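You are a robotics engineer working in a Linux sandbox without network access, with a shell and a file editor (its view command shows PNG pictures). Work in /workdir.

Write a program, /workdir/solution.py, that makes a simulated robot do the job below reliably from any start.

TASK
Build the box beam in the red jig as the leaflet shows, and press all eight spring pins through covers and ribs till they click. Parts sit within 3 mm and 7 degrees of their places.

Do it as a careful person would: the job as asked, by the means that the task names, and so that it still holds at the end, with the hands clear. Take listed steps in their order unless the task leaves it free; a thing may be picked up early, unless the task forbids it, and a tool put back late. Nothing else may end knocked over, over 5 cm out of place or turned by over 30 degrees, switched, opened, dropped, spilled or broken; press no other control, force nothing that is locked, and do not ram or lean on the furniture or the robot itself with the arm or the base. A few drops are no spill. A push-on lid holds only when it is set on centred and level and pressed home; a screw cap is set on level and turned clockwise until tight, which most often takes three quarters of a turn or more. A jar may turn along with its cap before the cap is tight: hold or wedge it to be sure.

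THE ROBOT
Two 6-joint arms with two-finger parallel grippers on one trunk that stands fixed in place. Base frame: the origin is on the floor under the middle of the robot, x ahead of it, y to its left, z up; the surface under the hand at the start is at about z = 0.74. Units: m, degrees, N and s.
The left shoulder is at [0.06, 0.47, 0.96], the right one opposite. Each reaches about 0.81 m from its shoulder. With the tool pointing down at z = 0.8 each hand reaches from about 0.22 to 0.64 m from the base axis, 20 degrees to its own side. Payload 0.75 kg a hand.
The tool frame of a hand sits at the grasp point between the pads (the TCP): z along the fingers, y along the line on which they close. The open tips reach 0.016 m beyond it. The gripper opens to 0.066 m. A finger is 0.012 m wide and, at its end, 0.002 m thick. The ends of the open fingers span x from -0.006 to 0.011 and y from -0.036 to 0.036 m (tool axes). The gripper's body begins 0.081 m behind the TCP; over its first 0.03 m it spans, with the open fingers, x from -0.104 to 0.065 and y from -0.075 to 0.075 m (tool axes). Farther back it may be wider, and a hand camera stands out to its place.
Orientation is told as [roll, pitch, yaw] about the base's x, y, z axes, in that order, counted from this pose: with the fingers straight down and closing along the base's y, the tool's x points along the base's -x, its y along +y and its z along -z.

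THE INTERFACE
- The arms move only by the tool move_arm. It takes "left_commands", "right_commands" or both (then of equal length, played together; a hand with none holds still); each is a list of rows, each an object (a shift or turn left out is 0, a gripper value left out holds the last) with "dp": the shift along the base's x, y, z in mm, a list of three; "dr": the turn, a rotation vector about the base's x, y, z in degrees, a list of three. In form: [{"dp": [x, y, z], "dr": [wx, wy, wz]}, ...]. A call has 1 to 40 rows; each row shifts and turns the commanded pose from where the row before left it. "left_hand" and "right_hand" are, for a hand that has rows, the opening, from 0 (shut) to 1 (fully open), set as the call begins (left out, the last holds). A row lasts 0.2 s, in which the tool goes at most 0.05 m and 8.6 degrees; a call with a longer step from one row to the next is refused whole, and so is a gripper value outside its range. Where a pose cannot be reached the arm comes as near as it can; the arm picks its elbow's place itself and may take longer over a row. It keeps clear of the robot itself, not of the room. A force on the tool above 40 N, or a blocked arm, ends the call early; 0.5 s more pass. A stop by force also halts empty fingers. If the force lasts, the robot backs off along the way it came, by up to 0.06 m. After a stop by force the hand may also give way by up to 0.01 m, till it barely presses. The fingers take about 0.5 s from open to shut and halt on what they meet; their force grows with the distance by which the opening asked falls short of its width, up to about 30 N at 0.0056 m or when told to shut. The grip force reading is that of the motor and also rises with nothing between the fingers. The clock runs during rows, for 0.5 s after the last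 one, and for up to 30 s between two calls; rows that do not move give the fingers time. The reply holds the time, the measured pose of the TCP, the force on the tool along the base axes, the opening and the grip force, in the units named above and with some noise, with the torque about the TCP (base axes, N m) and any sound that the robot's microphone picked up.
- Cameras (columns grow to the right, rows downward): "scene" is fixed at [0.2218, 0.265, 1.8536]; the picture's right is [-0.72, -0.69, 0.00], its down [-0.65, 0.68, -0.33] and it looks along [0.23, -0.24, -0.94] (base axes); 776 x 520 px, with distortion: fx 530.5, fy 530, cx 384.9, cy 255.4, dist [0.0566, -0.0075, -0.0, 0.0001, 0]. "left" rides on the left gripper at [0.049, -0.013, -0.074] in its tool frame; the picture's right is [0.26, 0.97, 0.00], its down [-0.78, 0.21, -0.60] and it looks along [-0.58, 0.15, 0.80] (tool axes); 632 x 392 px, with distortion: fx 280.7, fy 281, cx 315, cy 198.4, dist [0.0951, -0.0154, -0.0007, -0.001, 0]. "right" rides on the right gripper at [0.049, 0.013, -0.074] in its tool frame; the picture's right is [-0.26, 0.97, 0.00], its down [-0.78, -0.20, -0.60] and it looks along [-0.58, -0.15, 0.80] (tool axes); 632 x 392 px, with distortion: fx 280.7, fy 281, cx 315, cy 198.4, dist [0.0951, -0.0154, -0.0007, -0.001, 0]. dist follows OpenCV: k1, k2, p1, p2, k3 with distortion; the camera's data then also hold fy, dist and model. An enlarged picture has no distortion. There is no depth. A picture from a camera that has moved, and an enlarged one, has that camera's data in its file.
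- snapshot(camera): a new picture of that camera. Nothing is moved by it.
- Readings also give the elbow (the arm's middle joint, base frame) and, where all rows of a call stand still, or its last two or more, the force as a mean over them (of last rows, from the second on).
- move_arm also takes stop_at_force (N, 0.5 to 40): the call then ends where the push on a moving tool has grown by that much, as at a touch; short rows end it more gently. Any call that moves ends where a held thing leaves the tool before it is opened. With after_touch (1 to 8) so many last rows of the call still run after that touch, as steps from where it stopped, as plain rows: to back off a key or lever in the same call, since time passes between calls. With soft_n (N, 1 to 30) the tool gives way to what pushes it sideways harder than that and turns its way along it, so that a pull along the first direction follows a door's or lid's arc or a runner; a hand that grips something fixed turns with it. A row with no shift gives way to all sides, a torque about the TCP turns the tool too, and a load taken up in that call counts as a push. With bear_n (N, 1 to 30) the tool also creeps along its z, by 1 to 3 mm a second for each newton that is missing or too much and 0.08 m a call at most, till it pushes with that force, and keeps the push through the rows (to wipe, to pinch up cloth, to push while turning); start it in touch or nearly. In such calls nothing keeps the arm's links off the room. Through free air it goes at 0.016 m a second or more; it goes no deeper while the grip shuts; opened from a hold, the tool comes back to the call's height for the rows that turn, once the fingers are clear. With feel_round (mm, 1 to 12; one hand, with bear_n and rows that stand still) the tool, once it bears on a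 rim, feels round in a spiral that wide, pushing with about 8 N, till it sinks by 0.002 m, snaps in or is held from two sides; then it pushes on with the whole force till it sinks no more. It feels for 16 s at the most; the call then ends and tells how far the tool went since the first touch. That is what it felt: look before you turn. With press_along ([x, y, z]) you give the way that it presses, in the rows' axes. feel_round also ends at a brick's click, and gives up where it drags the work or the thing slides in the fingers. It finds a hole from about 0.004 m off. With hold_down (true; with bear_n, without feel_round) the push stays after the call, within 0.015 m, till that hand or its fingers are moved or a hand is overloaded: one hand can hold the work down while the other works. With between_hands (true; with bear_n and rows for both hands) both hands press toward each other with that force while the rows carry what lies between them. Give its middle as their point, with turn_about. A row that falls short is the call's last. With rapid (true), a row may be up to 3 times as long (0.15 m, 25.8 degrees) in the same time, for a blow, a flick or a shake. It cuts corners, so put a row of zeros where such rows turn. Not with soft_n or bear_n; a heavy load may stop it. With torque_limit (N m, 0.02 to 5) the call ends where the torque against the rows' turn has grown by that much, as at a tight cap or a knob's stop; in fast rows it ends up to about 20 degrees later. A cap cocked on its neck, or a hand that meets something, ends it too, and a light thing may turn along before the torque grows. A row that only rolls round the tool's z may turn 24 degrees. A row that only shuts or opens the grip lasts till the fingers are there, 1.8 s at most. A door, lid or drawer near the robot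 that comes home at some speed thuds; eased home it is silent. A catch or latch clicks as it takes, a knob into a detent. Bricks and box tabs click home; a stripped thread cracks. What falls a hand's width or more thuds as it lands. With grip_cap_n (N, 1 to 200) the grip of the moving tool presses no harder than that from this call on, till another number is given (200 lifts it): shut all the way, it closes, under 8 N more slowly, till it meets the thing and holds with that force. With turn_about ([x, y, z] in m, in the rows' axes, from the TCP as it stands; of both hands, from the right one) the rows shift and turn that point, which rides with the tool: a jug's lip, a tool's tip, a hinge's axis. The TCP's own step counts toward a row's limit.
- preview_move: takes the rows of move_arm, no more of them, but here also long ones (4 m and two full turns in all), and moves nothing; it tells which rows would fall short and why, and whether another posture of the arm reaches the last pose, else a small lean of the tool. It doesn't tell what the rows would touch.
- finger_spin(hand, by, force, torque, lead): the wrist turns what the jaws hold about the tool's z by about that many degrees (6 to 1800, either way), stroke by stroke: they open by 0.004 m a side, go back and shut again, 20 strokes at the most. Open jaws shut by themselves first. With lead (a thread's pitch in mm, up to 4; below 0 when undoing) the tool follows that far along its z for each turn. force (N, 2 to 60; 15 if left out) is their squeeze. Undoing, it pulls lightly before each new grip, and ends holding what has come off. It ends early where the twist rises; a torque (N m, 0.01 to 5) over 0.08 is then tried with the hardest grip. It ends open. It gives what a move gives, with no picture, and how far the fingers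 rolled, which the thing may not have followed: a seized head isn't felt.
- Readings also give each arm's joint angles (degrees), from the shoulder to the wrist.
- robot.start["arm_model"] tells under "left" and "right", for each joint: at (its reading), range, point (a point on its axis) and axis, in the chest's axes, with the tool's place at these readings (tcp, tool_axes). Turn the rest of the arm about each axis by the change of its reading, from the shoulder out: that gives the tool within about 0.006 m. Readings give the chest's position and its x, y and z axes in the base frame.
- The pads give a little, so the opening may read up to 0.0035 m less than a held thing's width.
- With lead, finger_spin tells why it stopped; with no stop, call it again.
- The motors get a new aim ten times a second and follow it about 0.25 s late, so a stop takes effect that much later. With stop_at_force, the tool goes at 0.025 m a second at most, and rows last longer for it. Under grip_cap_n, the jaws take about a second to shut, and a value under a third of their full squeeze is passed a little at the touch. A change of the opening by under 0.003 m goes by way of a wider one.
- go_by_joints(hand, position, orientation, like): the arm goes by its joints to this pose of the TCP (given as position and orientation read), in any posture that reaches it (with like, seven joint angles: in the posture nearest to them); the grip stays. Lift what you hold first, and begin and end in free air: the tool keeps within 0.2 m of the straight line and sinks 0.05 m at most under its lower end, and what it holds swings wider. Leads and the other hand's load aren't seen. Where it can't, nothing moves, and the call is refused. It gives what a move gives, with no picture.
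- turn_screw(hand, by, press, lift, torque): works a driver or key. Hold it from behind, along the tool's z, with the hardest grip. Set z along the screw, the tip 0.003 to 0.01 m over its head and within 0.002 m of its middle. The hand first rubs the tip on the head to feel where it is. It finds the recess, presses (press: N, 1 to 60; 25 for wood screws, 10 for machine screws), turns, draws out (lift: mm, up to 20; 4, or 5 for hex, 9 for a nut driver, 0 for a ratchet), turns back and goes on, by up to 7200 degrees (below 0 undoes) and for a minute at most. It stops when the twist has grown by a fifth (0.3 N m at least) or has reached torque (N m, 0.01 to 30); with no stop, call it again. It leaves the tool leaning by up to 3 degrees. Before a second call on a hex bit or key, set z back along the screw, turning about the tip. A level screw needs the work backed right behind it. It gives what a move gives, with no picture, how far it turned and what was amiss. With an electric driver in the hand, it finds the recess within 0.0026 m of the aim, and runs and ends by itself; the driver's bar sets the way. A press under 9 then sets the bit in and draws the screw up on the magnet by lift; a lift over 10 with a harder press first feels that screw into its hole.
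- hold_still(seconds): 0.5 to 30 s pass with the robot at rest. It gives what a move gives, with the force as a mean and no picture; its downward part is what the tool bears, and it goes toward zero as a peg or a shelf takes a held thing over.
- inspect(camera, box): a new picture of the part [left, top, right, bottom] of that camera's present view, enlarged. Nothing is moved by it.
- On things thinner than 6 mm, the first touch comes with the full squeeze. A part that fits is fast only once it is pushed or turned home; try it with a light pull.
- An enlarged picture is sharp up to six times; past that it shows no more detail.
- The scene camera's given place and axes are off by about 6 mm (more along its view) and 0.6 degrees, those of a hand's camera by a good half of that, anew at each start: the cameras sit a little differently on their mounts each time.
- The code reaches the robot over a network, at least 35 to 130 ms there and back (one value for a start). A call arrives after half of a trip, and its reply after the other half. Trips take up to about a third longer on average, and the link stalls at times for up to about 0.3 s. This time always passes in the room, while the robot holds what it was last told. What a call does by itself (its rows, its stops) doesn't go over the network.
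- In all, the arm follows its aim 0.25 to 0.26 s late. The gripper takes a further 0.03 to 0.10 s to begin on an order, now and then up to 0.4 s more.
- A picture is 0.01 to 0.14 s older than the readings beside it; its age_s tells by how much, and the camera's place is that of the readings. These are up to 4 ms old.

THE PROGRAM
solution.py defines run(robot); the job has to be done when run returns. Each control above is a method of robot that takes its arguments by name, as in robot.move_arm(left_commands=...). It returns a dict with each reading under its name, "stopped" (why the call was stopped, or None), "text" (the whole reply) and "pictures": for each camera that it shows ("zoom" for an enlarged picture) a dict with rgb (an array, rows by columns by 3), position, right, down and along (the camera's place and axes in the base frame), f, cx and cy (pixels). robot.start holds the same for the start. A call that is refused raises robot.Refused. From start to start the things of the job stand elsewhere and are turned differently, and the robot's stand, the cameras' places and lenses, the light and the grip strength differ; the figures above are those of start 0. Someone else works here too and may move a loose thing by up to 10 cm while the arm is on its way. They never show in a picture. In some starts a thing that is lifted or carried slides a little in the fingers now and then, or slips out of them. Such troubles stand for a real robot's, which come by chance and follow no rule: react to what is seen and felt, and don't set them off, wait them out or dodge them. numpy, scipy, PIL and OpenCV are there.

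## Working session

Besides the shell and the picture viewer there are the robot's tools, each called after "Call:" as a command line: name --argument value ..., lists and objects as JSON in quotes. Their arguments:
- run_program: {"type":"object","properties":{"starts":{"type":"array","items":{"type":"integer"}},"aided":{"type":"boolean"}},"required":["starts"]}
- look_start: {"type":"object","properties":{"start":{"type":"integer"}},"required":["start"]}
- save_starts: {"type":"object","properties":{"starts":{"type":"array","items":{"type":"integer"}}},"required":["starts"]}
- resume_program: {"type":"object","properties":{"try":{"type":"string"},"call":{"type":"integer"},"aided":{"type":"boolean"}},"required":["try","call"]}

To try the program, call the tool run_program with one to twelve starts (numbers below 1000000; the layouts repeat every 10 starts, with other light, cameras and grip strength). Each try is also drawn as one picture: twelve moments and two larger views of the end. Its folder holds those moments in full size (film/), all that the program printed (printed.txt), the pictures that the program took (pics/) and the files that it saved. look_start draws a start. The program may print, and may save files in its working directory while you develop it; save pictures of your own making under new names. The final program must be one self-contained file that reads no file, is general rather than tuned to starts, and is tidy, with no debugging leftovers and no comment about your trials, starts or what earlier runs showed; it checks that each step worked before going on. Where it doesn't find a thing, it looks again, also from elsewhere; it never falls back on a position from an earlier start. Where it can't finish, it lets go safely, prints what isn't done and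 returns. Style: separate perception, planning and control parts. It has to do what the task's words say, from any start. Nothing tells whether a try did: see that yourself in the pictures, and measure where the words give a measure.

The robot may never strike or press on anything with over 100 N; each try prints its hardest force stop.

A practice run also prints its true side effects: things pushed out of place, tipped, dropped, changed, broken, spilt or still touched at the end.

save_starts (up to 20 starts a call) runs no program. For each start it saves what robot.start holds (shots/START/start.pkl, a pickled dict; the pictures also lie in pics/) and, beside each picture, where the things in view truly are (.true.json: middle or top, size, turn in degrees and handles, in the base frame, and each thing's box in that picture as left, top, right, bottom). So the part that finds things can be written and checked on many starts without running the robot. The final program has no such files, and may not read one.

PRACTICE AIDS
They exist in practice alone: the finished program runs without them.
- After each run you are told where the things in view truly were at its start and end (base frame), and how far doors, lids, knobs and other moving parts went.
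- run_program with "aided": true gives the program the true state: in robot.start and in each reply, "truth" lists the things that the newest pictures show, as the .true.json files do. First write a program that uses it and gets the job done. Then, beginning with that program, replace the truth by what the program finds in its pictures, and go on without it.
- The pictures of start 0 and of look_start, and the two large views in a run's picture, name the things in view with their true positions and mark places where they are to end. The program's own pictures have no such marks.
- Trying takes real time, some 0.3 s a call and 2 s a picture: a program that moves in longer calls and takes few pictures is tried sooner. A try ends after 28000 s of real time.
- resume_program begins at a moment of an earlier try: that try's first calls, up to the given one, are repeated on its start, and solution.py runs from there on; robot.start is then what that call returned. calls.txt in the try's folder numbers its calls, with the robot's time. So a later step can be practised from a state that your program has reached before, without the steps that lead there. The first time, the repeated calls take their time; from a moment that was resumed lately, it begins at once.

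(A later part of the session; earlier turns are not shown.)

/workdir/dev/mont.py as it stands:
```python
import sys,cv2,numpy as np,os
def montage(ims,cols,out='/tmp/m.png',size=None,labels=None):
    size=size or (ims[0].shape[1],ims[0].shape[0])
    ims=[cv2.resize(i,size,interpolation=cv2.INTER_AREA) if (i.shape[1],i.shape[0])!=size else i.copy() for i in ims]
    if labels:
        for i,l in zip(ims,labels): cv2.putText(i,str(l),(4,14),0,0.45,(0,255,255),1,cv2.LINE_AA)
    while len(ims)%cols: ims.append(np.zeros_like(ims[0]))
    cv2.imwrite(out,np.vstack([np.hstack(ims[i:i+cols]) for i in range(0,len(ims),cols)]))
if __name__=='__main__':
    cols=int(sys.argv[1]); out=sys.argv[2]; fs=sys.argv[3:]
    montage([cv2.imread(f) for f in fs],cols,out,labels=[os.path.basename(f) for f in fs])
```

Call:
run_program --starts '[0,1,2,3,4,5,6,7,8,9]' --aided true

```text
start 0: the program ran to its end; ended at 17 s after 15 calls; force stops 0; side effects: none; picture: runs/005_start0/film.png
truly, at the start (base frame, m): notched channel middle [0.418, 0.064, 0.763], turned -90.0 degrees; flanged rib middle [0.489, 0.151, 0.759], turned -4.0 degrees; flanged rib middle [0.442, 0.263, 0.759], turned -121.0 degrees; flanged rib middle [0.501, 0.557, 0.759], turned -164.0 degrees; flanged rib middle [0.336, 0.299, 0.759], turned 74.0 degrees; baffle plate middle [0.595, 0.43, 0.779], turned -90.0 degrees; baffle plate middle [0.595, 0.39, 0.779], turned -90.0 degrees; baffle plate middle [0.595, 0.35, 0.779], turned -90.0 degrees; hat cover middle [0.352, -0.183, 0.748], turned -13.0 degrees; hat cover middle [0.468, -0.162, 0.748], turned -97.0 degrees; spring pin middle [0.413, -0.269, 0.746], turned -16.0 degrees; spring pin middle [0.327, 0.208, 0.746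], turned 57.0 degrees; spring pin middle [0.601, -0.31, 0.746], turned 121.0 degrees; spring pin middle [0.369, -0.1, 0.746], turned -81.0 degrees; spring pin middle [0.478, -0.28, 0.746], turned -67.0 degrees; spring pin middle [0.474, 0.043, 0.746], turned 170.0 degrees
truly, at the end (base frame, m): notched channel middle [0.418, 0.064, 0.763], turned -90.0 degrees; flanged rib middle [0.489, 0.151, 0.759], turned -4.0 degrees; flanged rib middle [0.442, 0.263, 0.759], turned -121.0 degrees; flanged rib middle [0.501, 0.557, 0.759], turned -164.0 degrees; flanged rib middle [0.336, 0.299, 0.759], turned 74.0 degrees; baffle plate middle [0.595, 0.43, 0.779], turned -90.0 degrees; baffle plate middle [0.595, 0.39, 0.779], turned -90.0 degrees; baffle plate middle [0.595, 0.35, 0.779], turned -90.0 degrees; hat cover middle [0.352, -0.183, 0.748], turned -13.0 degrees; hat cover middle [0.468, -0.162, 0.748], turned -97.0 degrees; spring pin middle [0.413, -0.269, 0.746], turned -16.0 degrees; spring pin middle [0.327, 0.208, 0.746], turned 57.0 degrees; spring pin middle [0.601, -0.31, 0.746], turned 121.0 degrees; spring pin middle [0.369, -0.1, 0.746], turned -81.0 degrees; spring pin middle [0.478, -0.28, 0.746], turned -67.0 degrees; spring pin middle [0.474, 0.043, 0.746], turned 170.0 degrees

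start 1: the program ran to its end; ended at 16 s after 15 calls; force stops 0; side effects: none; picture: runs/005_start1/film.png
truly, at the start (base frame, m): notched channel middle [0.409, 0.086, 0.763], turned 93.0 degrees; flanged rib middle [0.609, 0.102, 0.759], turned -9.0 degrees; flanged rib middle [0.663, 0.263, 0.759], turned -86.0 degrees; flanged rib middle [0.638, 0.185, 0.759], turned -18.0 degrees; flanged rib middle [0.389, 0.315, 0.759], turned -66.0 degrees; baffle plate middle [0.545, 0.33, 0.779], turned -90.0 degrees; baffle plate middle [0.545, 0.29, 0.779], turned -90.0 degrees; baffle plate middle [0.545, 0.25, 0.779], turned -90.0 degrees; hat cover middle [0.674, -0.314, 0.748], turned 42.0 degrees; hat cover middle [0.626, -0.079, 0.748], turned 102.0 degrees; spring pin middle [0.398, -0.255, 0.746], turned -31.0 degrees; spring pin middle [0.325, -0.301, 0.746], turned 120.0 degrees; spring pin middle [0.523, -0.183, 0.746], turned -101.0 degrees; spring pin middle [0.277, -0.172, 0.746], turned 118.0 degrees; spring pin middle [0.321, -0.018, 0.746], turned 91.0 degrees; spring pin middle [0.436, -0.108, 0.746], turned 10.0 degrees
truly, at the end (base frame, m): notched channel middle [0.409, 0.086, 0.763], turned 93.0 degrees; flanged rib middle [0.609, 0.102, 0.759], turned -9.0 degrees; flanged rib middle [0.663, 0.263, 0.759], turned -86.0 degrees; flanged rib middle [0.638, 0.185, 0.759], turned -18.0 degrees; flanged rib middle [0.389, 0.315, 0.759], turned -66.0 degrees; baffle plate middle [0.545, 0.33, 0.779], turned -90.0 degrees; baffle plate middle [0.545, 0.29, 0.779], turned -90.0 degrees; baffle plate middle [0.545, 0.25, 0.779], turned -90.0 degrees; hat cover middle [0.674, -0.314, 0.748], turned 42.0 degrees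; hat cover middle [0.626, -0.079, 0.748], turned 102.0 degrees; spring pin middle [0.398, -0.255, 0.746], turned -31.0 degrees; spring pin middle [0.325, -0.301, 0.746], turned 120.0 degrees; spring pin middle [0.523, -0.183, 0.746], turned -101.0 degrees; spring pin middle [0.277, -0.172, 0.746], turned 118.0 degrees; spring pin middle [0.321, -0.018, 0.746], turned 91.0 degrees; spring pin middle [0.436, -0.108, 0.746], turned 10.0 degrees

start 2: the program ran to its end; ended at 17 s after 15 calls; force stops 0; side effects: none; picture: runs/005_start2/film.png
truly, at the start (base frame, m): notched channel middle [0.361, 0.056, 0.763], turned -92.0 degrees; flanged rib middle [0.353, 0.348, 0.759], turned 74.0 degrees; flanged rib middle [0.272, 0.064, 0.759], turned -168.0 degrees; flanged rib middle [0.282, 0.24, 0.759], turned -38.0 degrees; flanged rib middle [0.409, 0.283, 0.759], turned 154.0 degrees; baffle plate middle [0.545, 0.28, 0.779], turned -90.0 degrees; baffle plate middle [0.545, 0.24, 0.779], turned -90.0 degrees; baffle plate middle [0.545, 0.2, 0.779], turned -90.0 degrees; hat cover middle [0.331, -0.393, 0.748], turned 42.0 degrees; hat cover middle [0.443, -0.352, 0.748], turned -96.0 degrees; spring pin middle [0.581, -0.224, 0.746], turned -110.0 degrees; spring pin middle [0.688, -0.272, 0.746], turned -158.0 degrees; spring pin middle [0.583, -0.359, 0.746], turned 164.0 degrees; spring pin middle [0.39, -0.145, 0.746], turned -93.0 degrees; spring pin middle [0.603, -0.076, 0.746], turned -159.0 degrees; spring pin middle [0.354, -0.239, 0.746], turned -173.0 degrees
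truly, at the end (base frame, m): notched channel middle [0.361, 0.056, 0.763], turned -92.0 degrees; flanged rib middle [0.353, 0.348, 0.759], turned 74.0 degrees; flanged rib middle [0.272, 0.064, 0.759], turned -168.0 degrees; flanged rib middle [0.282, 0.24, 0.759], turned -38.0 degrees; flanged rib middle [0.409, 0.283, 0.759], turned 154.0 degrees; baffle plate middle [0.545, 0.28, 0.779], turned -90.0 degrees; baffle plate middle [0.545, 0.24, 0.779], turned -90.0 degrees; baffle plate middle [0.545, 0.2, 0.779], turned -90.0 degrees; hat cover middle [0.331, -0.393, 0.748], turned 42.0 degrees; hat cover middle [0.443, -0.352, 0.748], turned -96.0 degrees; spring pin middle [0.581, -0.224, 0.746], turned -110.0 degrees; spring pin middle [0.688, -0.272, 0.746], turned -158.0 degrees; spring pin middle [0.583, -0.359, 0.746], turned 164.0 degrees; spring pin middle [0.39, -0.145, 0.746], turned -93.0 degrees; spring pin middle [0.603, -0.076, 0.746], turned -159.0 degrees; spring pin middle [0.354, -0.239, 0.746], turned -173.0 degrees

start 3: the program ran to its end; ended at 17 s after 15 calls; force stops 0; side effects: none; picture: runs/005_start3/film.png
truly, at the start (base frame, m): notched channel middle [0.371, 0.101, 0.763], turned -85.0 degrees; flanged rib middle [0.397, 0.305, 0.759], turned 89.0 degrees; flanged rib middle [0.673, 0.198, 0.759], turned 102.0 degrees; flanged rib middle [0.646, 0.109, 0.759], turned -174.0 degrees; flanged rib middle [0.646, 0.323, 0.759], turned 137.0 degrees; baffle plate middle [0.545, 0.33, 0.779], turned -90.0 degrees; baffle plate middle [0.545, 0.29, 0.779], turned -90.0 degrees; baffle plate middle [0.545, 0.25, 0.779], turned -90.0 degrees; hat cover middle [0.272, -0.063, 0.748], turned 104.0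 degrees; hat cover middle [0.42, -0.283, 0.748], turned -84.0 degrees; spring pin middle [0.749, -0.328, 0.746], turned 135.0 degrees; spring pin middle [0.292, -0.328, 0.746], turned -161.0 degrees; spring pin middle [0.325, -0.166, 0.746], turned 103.0 degrees; spring pin middle [0.332, -0.26, 0.746], turned -110.0 degrees; spring pin middle [0.41, -0.165, 0.746], turned -19.0 degrees; spring pin middle [0.626, -0.193, 0.746], turned -118.0 degrees
truly, at the end (base frame, m): notched channel middle [0.371, 0.101, 0.763], turned -85.0 degrees; flanged rib middle [0.397, 0.305, 0.759], turned 89.0 degrees; flanged rib middle [0.673, 0.198, 0.759], turned 102.0 degrees; flanged rib middle [0.646, 0.109, 0.759], turned -174.0 degrees; flanged rib middle [0.646, 0.323, 0.759], turned 137.0 degrees; baffle plate middle [0.545, 0.33, 0.779], turned -90.0 degrees; baffle plate middle [0.545, 0.29, 0.779], turned -90.0 degrees; baffle plate middle [0.545, 0.25, 0.779], turned -90.0 degrees; hat cover middle [0.272, -0.063, 0.748], turned 104.0 degrees; hat cover middle [0.42, -0.283, 0.748], turned -84.0 degrees; spring pin middle [0.749, -0.328, 0.746], turned 135.0 degrees; spring pin middle [0.292, -0.328, 0.746], turned -161.0 degrees; spring pin middle [0.325, -0.166, 0.746], turned 103.0 degrees; spring pin middle [0.332, -0.26, 0.746], turned -110.0 degrees; spring pin middle [0.41, -0.165, 0.746], turned -19.0 degrees; spring pin middle [0.626, -0.193, 0.746], turned -118.0 degrees

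start 4: the program ran to its end; ended at 16 s after 15 calls; force stops 0; side effects: none; picture: runs/005_start4/film.png
truly, at the start (base frame, m): notched channel middle [0.363, -0.03, 0.763], turned -90.0 degrees; flanged rib middle [0.487, 0.373, 0.759], turned -161.0 degrees; flanged rib middle [0.58, 0.161, 0.759], turned -80.0 degrees; flanged rib middle [0.346, 0.185, 0.759], turned -153.0 degrees; flanged rib middle [0.415, 0.194, 0.759], turned -79.0 degrees; baffle plate middle [0.545, 0.28, 0.779], turned -90.0 degrees; baffle plate middle [0.545, 0.24, 0.779], turned -90.0 degrees; baffle plate middle [0.545, 0.2, 0.779], turned -90.0 degrees; hat cover middle [0.283, -0.149, 0.748], turned 80.0 degrees; hat cover middle [0.426, -0.259, 0.748], turned 163.0 degrees; spring pin middle [0.661, -0.401, 0.746], turned -98.0 degrees; spring pin middle [0.423, -0.065, 0.746], turned 170.0 degrees; spring pin middle [0.507, -0.406, 0.746], turned -90.0 degrees; spring pin middle [0.274, -0.403, 0.746], turned -152.0 degrees; spring pin middle [0.438, -0.118, 0.75], turned -63.0 degrees; spring pin middle [0.435, -0.177, 0.746], turned -3.0 degrees
truly, at the end (base frame, m): notched channel middle [0.363, -0.03, 0.763], turned -90.0 degrees; flanged rib middle [0.487, 0.373, 0.759], turned -161.0 degrees; flanged rib middle [0.58, 0.161, 0.759], turned -80.0 degrees; flanged rib middle [0.346, 0.185, 0.759], turned -153.0 degrees; flanged rib middle [0.415, 0.194, 0.759], turned -79.0 degrees; baffle plate middle [0.545, 0.28, 0.779], turned -90.0 degrees; baffle plate middle [0.545, 0.24, 0.779], turned -90.0 degrees; baffle plate middle [0.545, 0.2, 0.779], turned -90.0 degrees; hat cover middle [0.283, -0.149, 0.748], turned 80.0 degrees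; hat cover middle [0.426, -0.259, 0.748], turned 163.0 degrees; spring pin middle [0.661, -0.401, 0.746], turned -98.0 degrees; spring pin middle [0.423, -0.065, 0.746], turned 170.0 degrees; spring pin middle [0.507, -0.406, 0.746], turned -90.0 degrees; spring pin middle [0.274, -0.403, 0.746], turned -152.0 degrees; spring pin middle [0.438, -0.118, 0.75], turned -63.0 degrees; spring pin middle [0.435, -0.177, 0.746], turned -3.0 degrees

start 5: the program ran to its end; ended at 16 s after 15 calls; force stops 0; side effects: none; picture: runs/005_start5/film.png
truly, at the start (base frame, m): notched channel middle [0.378, -0.001, 0.763], turned 94.0 degrees; flanged rib middle [0.364, 0.207, 0.759], turned -17.0 degrees; flanged rib middle [0.375, 0.382, 0.759], turned 89.0 degrees; flanged rib middle [0.458, 0.429, 0.759], turned -146.0 degrees; flanged rib middle [0.666, 0.227, 0.759], turned -126.0 degrees; baffle plate middle [0.545, 0.38, 0.779], turned -90.0 degrees; baffle plate middle [0.545, 0.34, 0.779], turned -90.0 degrees; baffle plate middle [0.545, 0.3, 0.779], turned -90.0 degrees; hat cover middle [0.36, -0.292, 0.748], turned 118.0 degrees; hat cover middle [0.493, -0.366, 0.748], turned -8.0 degrees; spring pin middle [0.627, -0.06, 0.746], turned -172.0 degrees; spring pin middle [0.625, 0.085, 0.746], turned -41.0 degrees; spring pin middle [0.27, 0.052, 0.746], turned 42.0 degrees; spring pin middle [0.407, -0.194, 0.746], turned 87.0 degrees; spring pin middle [0.673, -0.129, 0.746], turned 168.0 degrees; spring pin middle [0.442, -0.119, 0.746], turned -159.0 degrees
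truly, at the end (base frame, m): notched channel middle [0.378, -0.001, 0.763], turned 94.0 degrees; flanged rib middle [0.364, 0.207, 0.759], turned -17.0 degrees; flanged rib middle [0.375, 0.382, 0.759], turned 89.0 degrees; flanged rib middle [0.458, 0.429, 0.759], turned -146.0 degrees; flanged rib middle [0.666, 0.227, 0.759], turned -126.0 degrees; baffle plate middle [0.545, 0.38, 0.779], turned -90.0 degrees; baffle plate middle [0.545, 0.34, 0.779], turned -90.0 degrees; baffle plate middle [0.545, 0.3, 0.779], turned -90.0 degrees; hat cover middle [0.36, -0.292, 0.748], turned 118.0 degrees; hat cover middle [0.493, -0.366, 0.748], turned -8.0 degrees; spring pin middle [0.627, -0.06, 0.746], turned -172.0 degrees; spring pin middle [0.625, 0.085, 0.746], turned -41.0 degrees; spring pin middle [0.27, 0.052, 0.746], turned 42.0 degrees; spring pin middle [0.407, -0.194, 0.746], turned 87.0 degrees; spring pin middle [0.673, -0.129, 0.746], turned 168.0 degrees; spring pin middle [0.442, -0.119, 0.746], turned -159.0 degrees

start 6: the program ran to its end; ended at 16 s after 15 calls; force stops 0; side effects: none; picture: runs/005_start6/film.png
truly, at the start (base frame, m): notched channel middle [0.421, 0.097, 0.763], turned -91.0 degrees; flanged rib middle [0.328, 0.014, 0.759], turned -114.0 degrees; flanged rib middle [0.715, 0.336, 0.759], turned 87.0 degrees; flanged rib middle [0.454, 0.294, 0.759], turned 56.0 degrees; flanged rib middle [0.35, 0.309, 0.759], turned -123.0 degrees; baffle plate middle [0.595, 0.43, 0.779], turned -90.0 degrees; baffle plate middle [0.595, 0.39, 0.779], turned -90.0 degrees; baffle plate middle [0.595, 0.35, 0.779], turned -90.0 degrees; hat cover middle [0.362, -0.21, 0.748], turned 16.0 degrees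; hat cover middle [0.484, -0.269, 0.748], turned -75.0 degrees; spring pin middle [0.628, 0.052, 0.746], turned 158.0 degrees; spring pin middle [0.685, -0.289, 0.746], turned 38.0 degrees; spring pin middle [0.291, -0.113, 0.746], turned -73.0 degrees; spring pin middle [0.461, -0.149, 0.746], turned 20.0 degrees; spring pin middle [0.49, 0.089, 0.746], turned -167.0 degrees; spring pin middle [0.493, -0.092, 0.746], turned 72.0 degrees
truly, at the end (base frame, m): notched channel middle [0.421, 0.097, 0.763], turned -91.0 degrees; flanged rib middle [0.328, 0.014, 0.759], turned -114.0 degrees; flanged rib middle [0.715, 0.336, 0.759], turned 87.0 degrees; flanged rib middle [0.454, 0.294, 0.759], turned 56.0 degrees; flanged rib middle [0.35, 0.309, 0.759], turned -123.0 degrees; baffle plate middle [0.595, 0.43, 0.779], turned -90.0 degrees; baffle plate middle [0.595, 0.39, 0.779], turned -90.0 degrees; baffle plate middle [0.595, 0.35, 0.779], turned -90.0 degrees; hat cover middle [0.362, -0.21, 0.748], turned 16.0 degrees; hat cover middle [0.484, -0.269, 0.748], turned -75.0 degrees; spring pin middle [0.628, 0.052, 0.746], turned 158.0 degrees; spring pin middle [0.685, -0.289, 0.746], turned 38.0 degrees; spring pin middle [0.291, -0.113, 0.746], turned -73.0 degrees; spring pin middle [0.461, -0.149, 0.746], turned 20.0 degrees; spring pin middle [0.49, 0.089, 0.746], turned -167.0 degrees; spring pin middle [0.493, -0.092, 0.746], turned 72.0 degrees

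start 7: the program ran to its end; ended at 16 s after 15 calls; force stops 0; side effects: none; picture: runs/005_start7/film.png
truly, at the start (base frame, m): notched channel middle [0.375, -0.029, 0.763], turned -98.0 degrees; flanged rib middle [0.527, 0.137, 0.759], turned 7.0 degrees; flanged rib middle [0.565, 0.305, 0.759], turned -76.0 degrees; flanged rib middle [0.511, 0.253, 0.759], turned -78.0 degrees; flanged rib middle [0.431, 0.302, 0.759], turned -103.0 degrees; baffle plate middle [0.595, 0.23, 0.779], turned -90.0 degrees; baffle plate middle [0.595, 0.19, 0.779], turned -90.0 degrees; baffle plate middle [0.595, 0.15, 0.779], turned -90.0 degrees; hat cover middle [0.382, -0.383, 0.748], turned -84.0 degrees; hat cover middle [0.457, -0.34, 0.748], turned -86.0 degrees; spring pin middle [0.366, -0.258, 0.746], turned 22.0 degrees; spring pin middle [0.479, -0.065, 0.749], turned -92.0 degrees; spring pin middle [0.319, -0.203, 0.746], turned 7.0 degrees; spring pin middle [0.529, -0.278, 0.746], turned -114.0 degrees; spring pin middle [0.627, -0.214, 0.748], turned -85.0 degrees; spring pin middle [0.78, -0.43, 0.746], turned 29.0 degrees
truly, at the end (base frame, m): notched channel middle [0.375, -0.029, 0.763], turned -98.0 degrees; flanged rib middle [0.527, 0.137, 0.759], turned 7.0 degrees; flanged rib middle [0.565, 0.305, 0.759], turned -76.0 degrees; flanged rib middle [0.511, 0.253, 0.759], turned -78.0 degrees; flanged rib middle [0.431, 0.302, 0.759], turned -103.0 degrees; baffle plate middle [0.595, 0.23, 0.779], turned -90.0 degrees; baffle plate middle [0.595, 0.19, 0.779], turned -90.0 degrees; baffle plate middle [0.595, 0.15, 0.779], turned -90.0 degrees; hat cover middle [0.382, -0.383, 0.748], turned -84.0 degrees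; hat cover middle [0.457, -0.34, 0.748], turned -86.0 degrees; spring pin middle [0.366, -0.258, 0.746], turned 22.0 degrees; spring pin middle [0.479, -0.065, 0.749], turned -92.0 degrees; spring pin middle [0.319, -0.203, 0.746], turned 7.0 degrees; spring pin middle [0.529, -0.278, 0.746], turned -114.0 degrees; spring pin middle [0.627, -0.214, 0.748], turned -85.0 degrees; spring pin middle [0.78, -0.43, 0.746], turned 29.0 degrees

start 8: the program ran to its end; ended at 17 s after 15 calls; force stops 0; side effects: none; picture: runs/005_start8/film.png
truly, at the start (base frame, m): notched channel middle [0.386, 0.0, 0.763], turned -112.0 degrees; flanged rib middle [0.437, 0.316, 0.759], turned 82.0 degrees; flanged rib middle [0.655, 0.202, 0.759], turned -165.0 degrees; flanged rib middle [0.595, 0.433, 0.759], turned -33.0 degrees; flanged rib middle [0.424, 0.249, 0.759], turned 12.0 degrees; baffle plate middle [0.595, 0.33, 0.779], turned -90.0 degrees; baffle plate middle [0.595, 0.29, 0.779], turned -90.0 degrees; baffle plate middle [0.595, 0.25, 0.779], turned -90.0 degrees; hat cover middle [0.34, -0.399, 0.748], turned -93.0 degrees; hat cover middle [0.443, -0.237, 0.748], turned 2.0 degrees; spring pin middle [0.642, -0.052, 0.746], turned -118.0 degrees; spring pin middle [0.516, -0.159, 0.755], turned -3.0 degrees; spring pin middle [0.656, -0.125, 0.746], turned 134.0 degrees; spring pin middle [0.334, -0.28, 0.746], turned -144.0 degrees; spring pin middle [0.496, 0.074, 0.755], turned -82.0 degrees; spring pin middle [0.593, -0.422, 0.746], turned 92.0 degrees
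truly, at the end (base frame, m): notched channel middle [0.386, 0.0, 0.763], turned -112.0 degrees; flanged rib middle [0.437, 0.316, 0.759], turned 82.0 degrees; flanged rib middle [0.655, 0.202, 0.759], turned -165.0 degrees; flanged rib middle [0.595, 0.433, 0.759], turned -33.0 degrees; flanged rib middle [0.424, 0.249, 0.759], turned 12.0 degrees; baffle plate middle [0.595, 0.33, 0.779], turned -90.0 degrees; baffle plate middle [0.595, 0.29, 0.779], turned -90.0 degrees; baffle plate middle [0.595, 0.25, 0.779], turned -90.0 degrees; hat cover middle [0.34, -0.399, 0.748], turned -93.0 degrees; hat cover middle [0.443, -0.237, 0.748], turned 2.0 degrees; spring pin middle [0.642, -0.052, 0.746], turned -118.0 degrees; spring pin middle [0.516, -0.159, 0.755], turned -3.0 degrees; spring pin middle [0.656, -0.125, 0.746], turned 134.0 degrees; spring pin middle [0.334, -0.28, 0.746], turned -144.0 degrees; spring pin middle [0.496, 0.074, 0.755], turned -82.0 degrees; spring pin middle [0.593, -0.422, 0.746], turned 92.0 degrees

start 9: the program ran to its end; ended at 17 s after 15 calls; force stops 0; side effects: none; picture: runs/005_start9/film.png
truly, at the start (base frame, m): notched channel middle [0.43, 0.003, 0.763], turned -91.0 degrees; flanged rib middle [0.335, 0.25, 0.759], turned 172.0 degrees; flanged rib middle [0.551, 0.401, 0.759], turned 100.0 degrees; flanged rib middle [0.708, 0.134, 0.759], turned -164.0 degrees; flanged rib middle [0.438, 0.419, 0.759], turned 165.0 degrees; baffle plate middle [0.595, 0.33, 0.779], turned -90.0 degrees; baffle plate middle [0.595, 0.29, 0.779], turned -90.0 degrees; baffle plate middle [0.595, 0.25, 0.779], turned -90.0 degrees; hat cover middle [0.328, -0.219, 0.748], turned -91.0 degrees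; hat cover middle [0.438, -0.237, 0.748], turned 113.0 degrees; spring pin middle [0.65, -0.228, 0.746], turned 49.0 degrees; spring pin middle [0.679, -0.443, 0.746], turned -152.0 degrees; spring pin middle [0.356, -0.377, 0.746], turned -179.0 degrees; spring pin middle [0.648, -0.061, 0.746], turned 153.0 degrees; spring pin middle [0.432, -0.395, 0.746], turned -77.0 degrees; spring pin middle [0.346, 0.046, 0.746], turned -84.0 degrees
truly, at the end (base frame, m): notched channel middle [0.43, 0.003, 0.763], turned -91.0 degrees; flanged rib middle [0.335, 0.25, 0.759], turned 172.0 degrees; flanged rib middle [0.551, 0.401, 0.759], turned 100.0 degrees; flanged rib middle [0.708, 0.134, 0.759], turned -164.0 degrees; flanged rib middle [0.438, 0.419, 0.759], turned 165.0 degrees; baffle plate middle [0.595, 0.33, 0.779], turned -90.0 degrees; baffle plate middle [0.595, 0.29, 0.779], turned -90.0 degrees; baffle plate middle [0.595, 0.25, 0.779], turned -90.0 degrees; hat cover middle [0.328, -0.219, 0.748], turned -91.0 degrees; hat cover middle [0.438, -0.237, 0.748], turned 113.0 degrees; spring pin middle [0.65, -0.228, 0.746], turned 49.0 degrees; spring pin middle [0.679, -0.443, 0.746], turned -152.0 degrees; spring pin middle [0.356, -0.377, 0.746], turned -179.0 degrees; spring pin middle [0.648, -0.061, 0.746], turned 153.0 degrees; spring pin middle [0.432, -0.395, 0.746], turned -77.0 degrees; spring pin middle [0.346, 0.046, 0.746], turned -84.0 degrees
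```

View /tmp/m5.png

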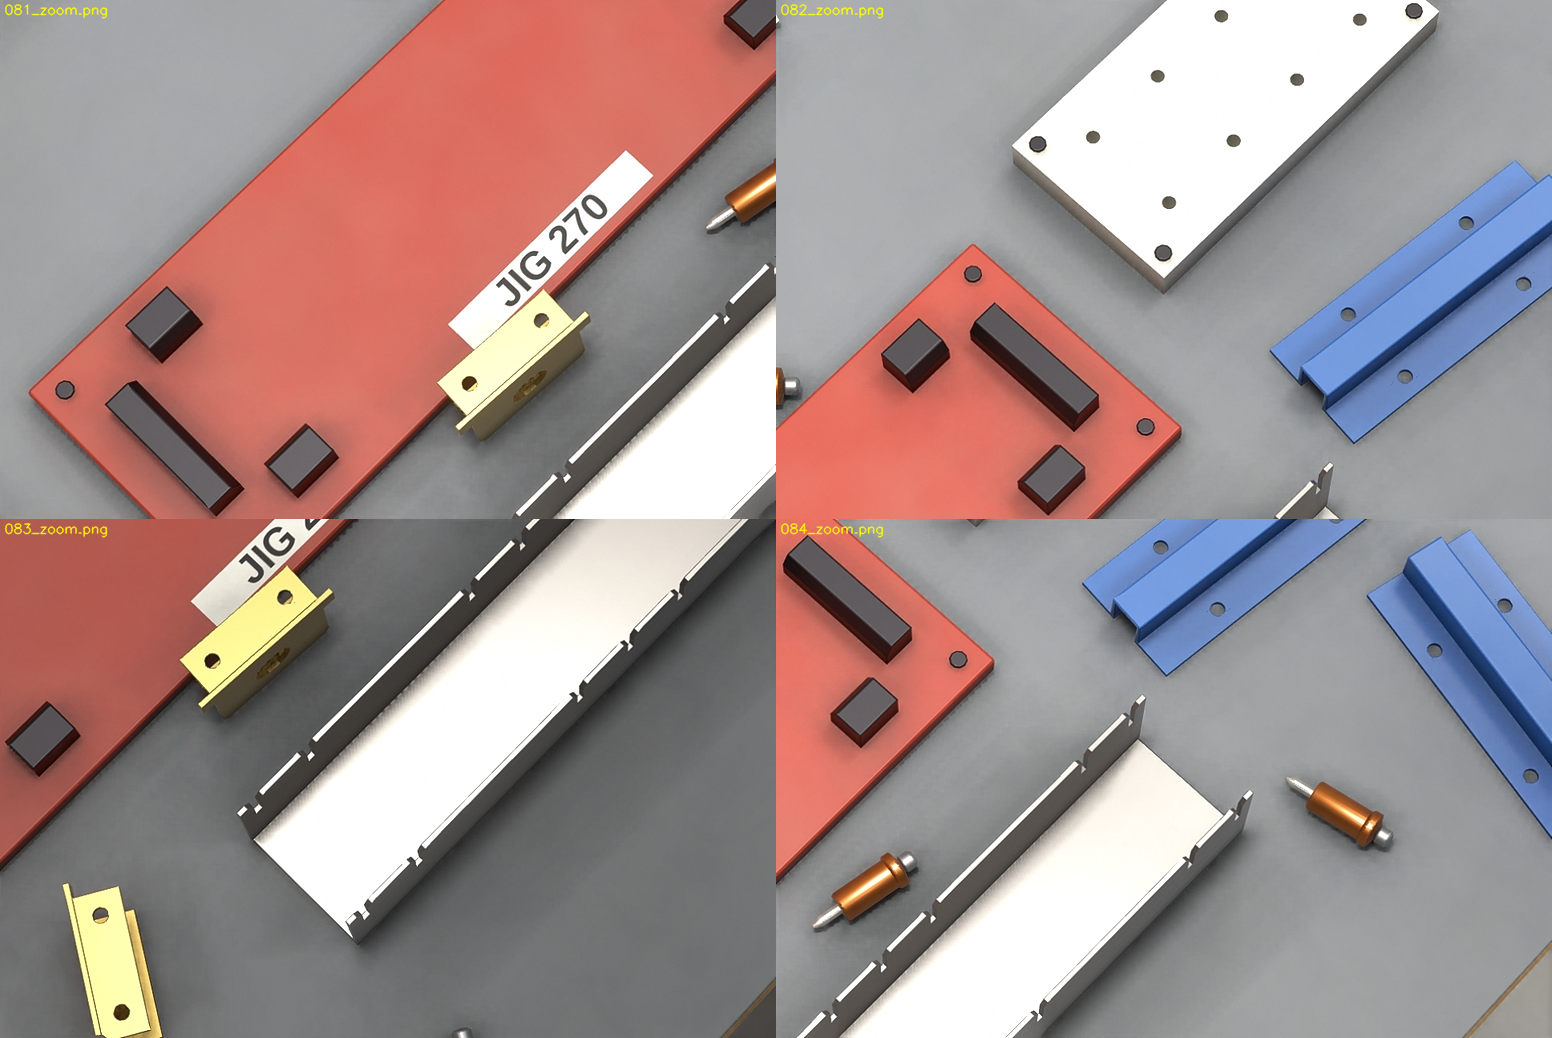

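```bash
cd /workdir; cat > /tmp/a.py <<'E'
import pickle,cv2,numpy as np,sys
sys.path.insert(0,'dev')
from mont import montage
outs=[];tops=[]
for i in range(10):
    L=pickle.load(open(f'runs/005_start{i}/log.pkl','rb'))
    p=[l[3] for l in L if l[0]=='pic' and l[2]=='leaflet'][0]
    im=p['rgb'][:,:,::-1].copy()
    # rectify onto approximate plane
    def warp(p,O,U,V,W,H):
        u,v=np.meshgrid(np.linspace(0,1,W),np.linspace(0,1,H))
        X=np.array(O)+u[...,None]*np.array(U)+v[...,None]*np.array(V)-p['position']
        x=X@p['right']/(X@p['along']);y=X@p['down']/(X@p['along'])
        if 'dist' in p:
            k=p['dist'];r=x*x+y*y;s=1+k[0]*r+k[1]*r*r;x*=s;y*=s
        return cv2.remap(p['rgb'][:,:,::-1],(p['cx']+p['f']*x).astype('f4'),(p['cy']+p['f']*y).astype('f4'),cv2.INTER_CUBIC)
    outs.append(warp(p,[0.90,0.28,0.98],[0,-0.56,0],[-0.2,0,-0.24],520,300))
    p=[l[3] for l in L if l[0]=='pic' and l[2]=='scene'][0]
    tops.append(warp(p,[0.85,0.6,0.748],[0,-1.15,0],[-0.65,0,0],575,325))
montage(outs,3,'/tmp/m1.png',labels=range(10))
montage(tops,3,'/tmp/m2.png',labels=range(10))
E
python3 /tmp/a.py
```

```text
(no output)
```

View /tmp/m1.png

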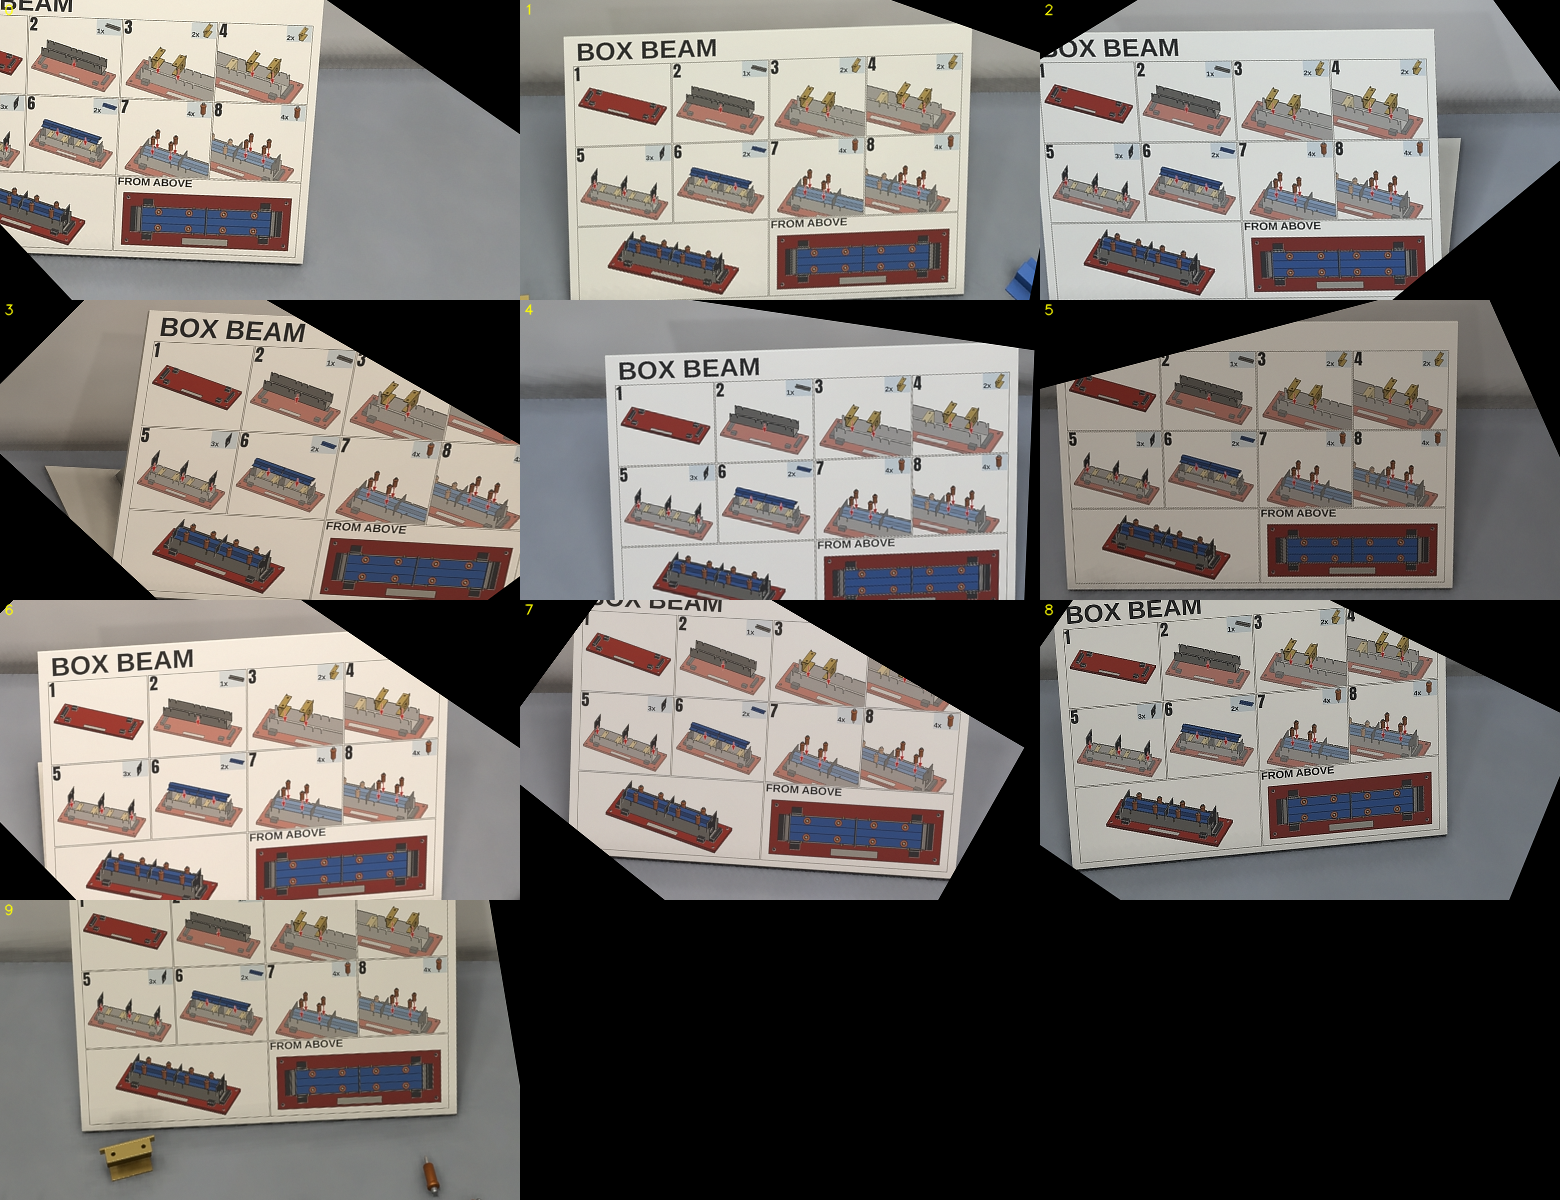

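View /tmp/m2.png

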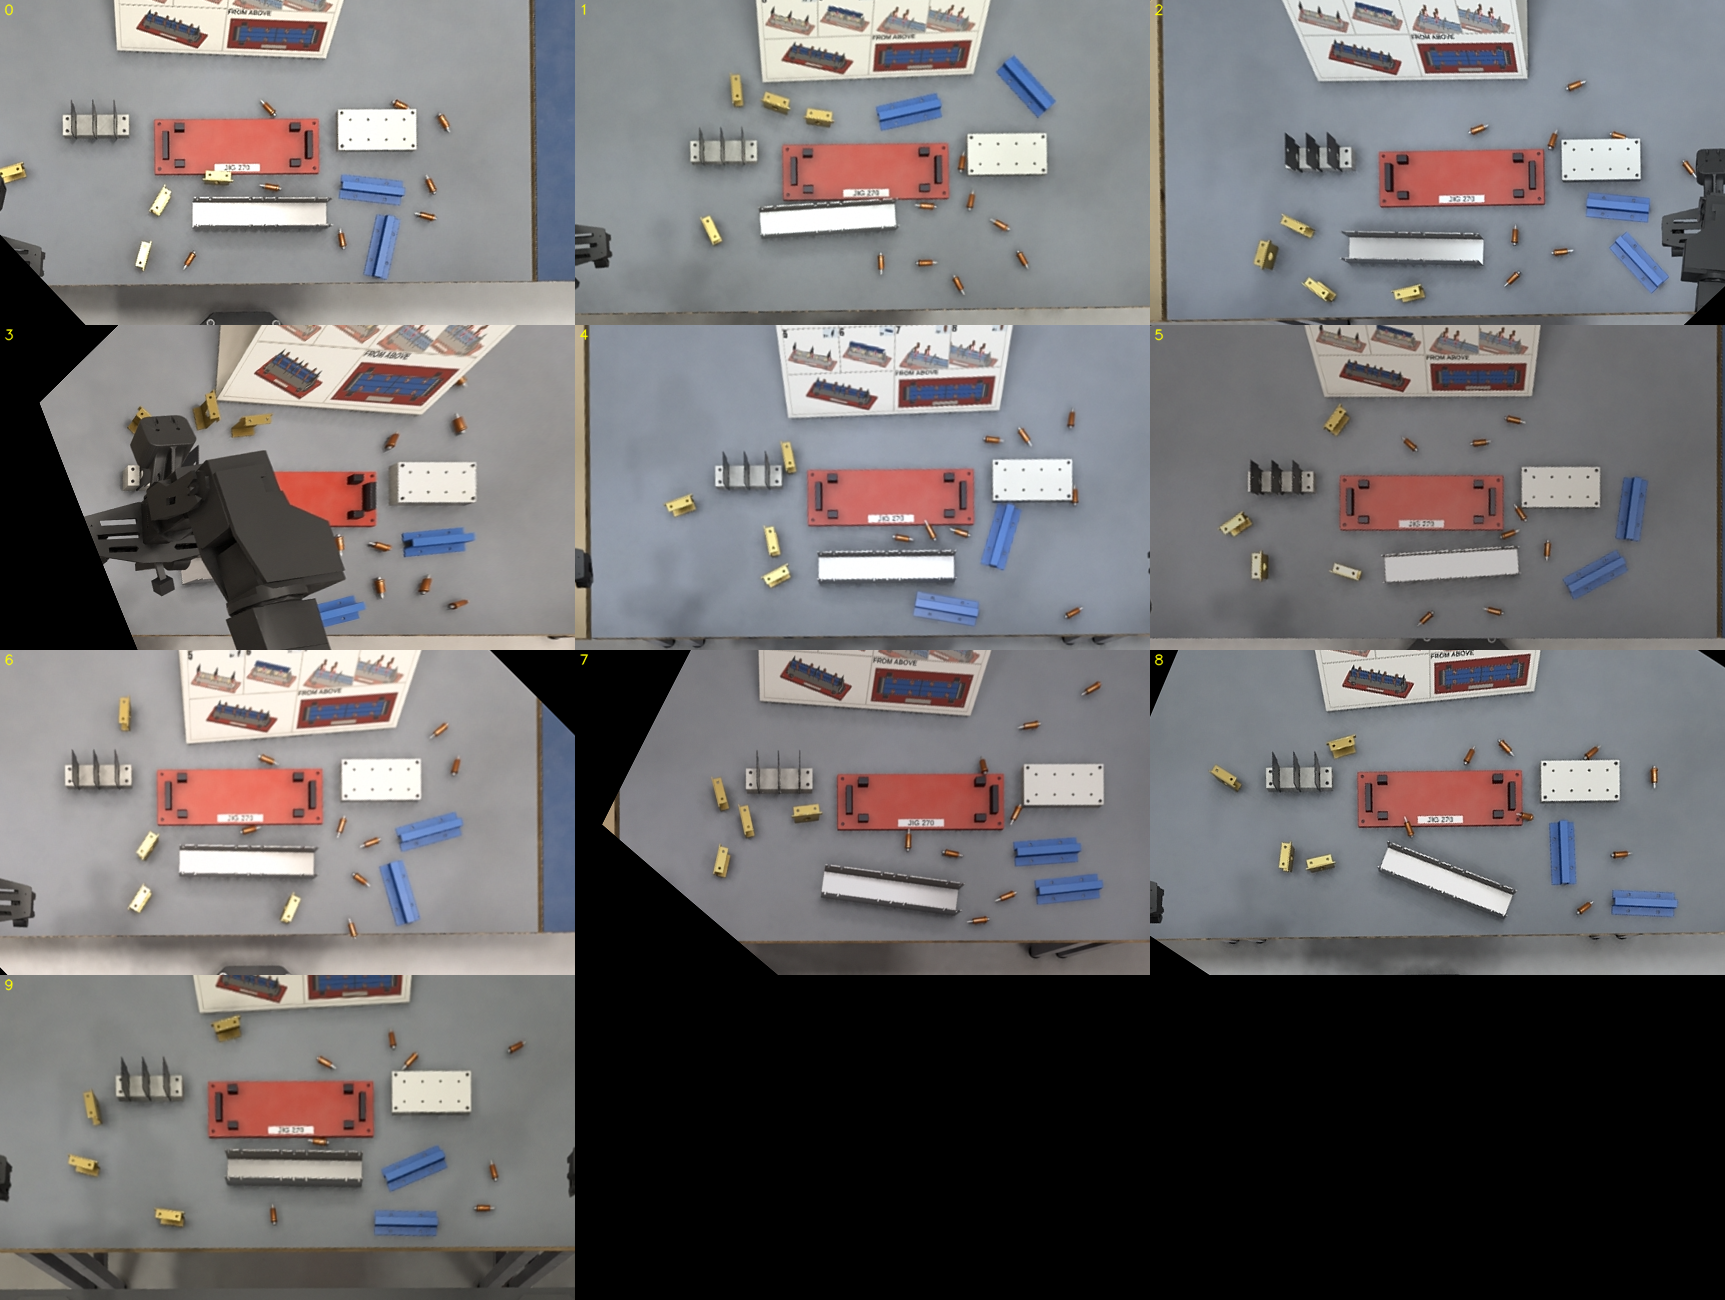

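```bash
cd /workdir; for i in 0 1 2 3 4 5 6 7 8 9; do stat -c '%y %n' runs/005_start$i/solution.py runs/005_start$i/log.pkl runs/005_start$i/film.png | awk '{printf "%s ", substr($2,1,8)}'; echo; done; pip list 2>/dev/null; which gcc g++ cc; df -h /workdir /tmp | tail -2; python3 --version
```

```text
05:51:00 05:51:22 00:00:00 
05:50:09 05:50:34 00:00:00 
05:50:38 05:51:03 00:00:00 
05:51:00 05:51:23 00:00:00 
05:50:37 05:51:00 00:00:00 
05:50:09 05:50:32 00:00:00 
05:50:11 05:50:35 00:00:00 
05:50:12 05:50:38 00:00:00 
05:50:35 05:50:59 00:00:00 
05:50:35 05:50:59 00:00:00 
/dev/vda        252G  1.6G   80G   2% /
/dev/vda        252G  1.6G   80G   2% /
Python 3.13.15which: no gcc in (/usr/local/sbin:/usr/local/bin:/usr/sbin:/usr/bin:/sbin:/bin)
which: no g++ in (/usr/local/sbin:/usr/local/bin:/usr/sbin:/usr/bin:/sbin:/bin)
which: no cc in (/usr/local/sbin:/usr/local/bin:/usr/sbin:/usr/bin:/sbin:/bin)
```

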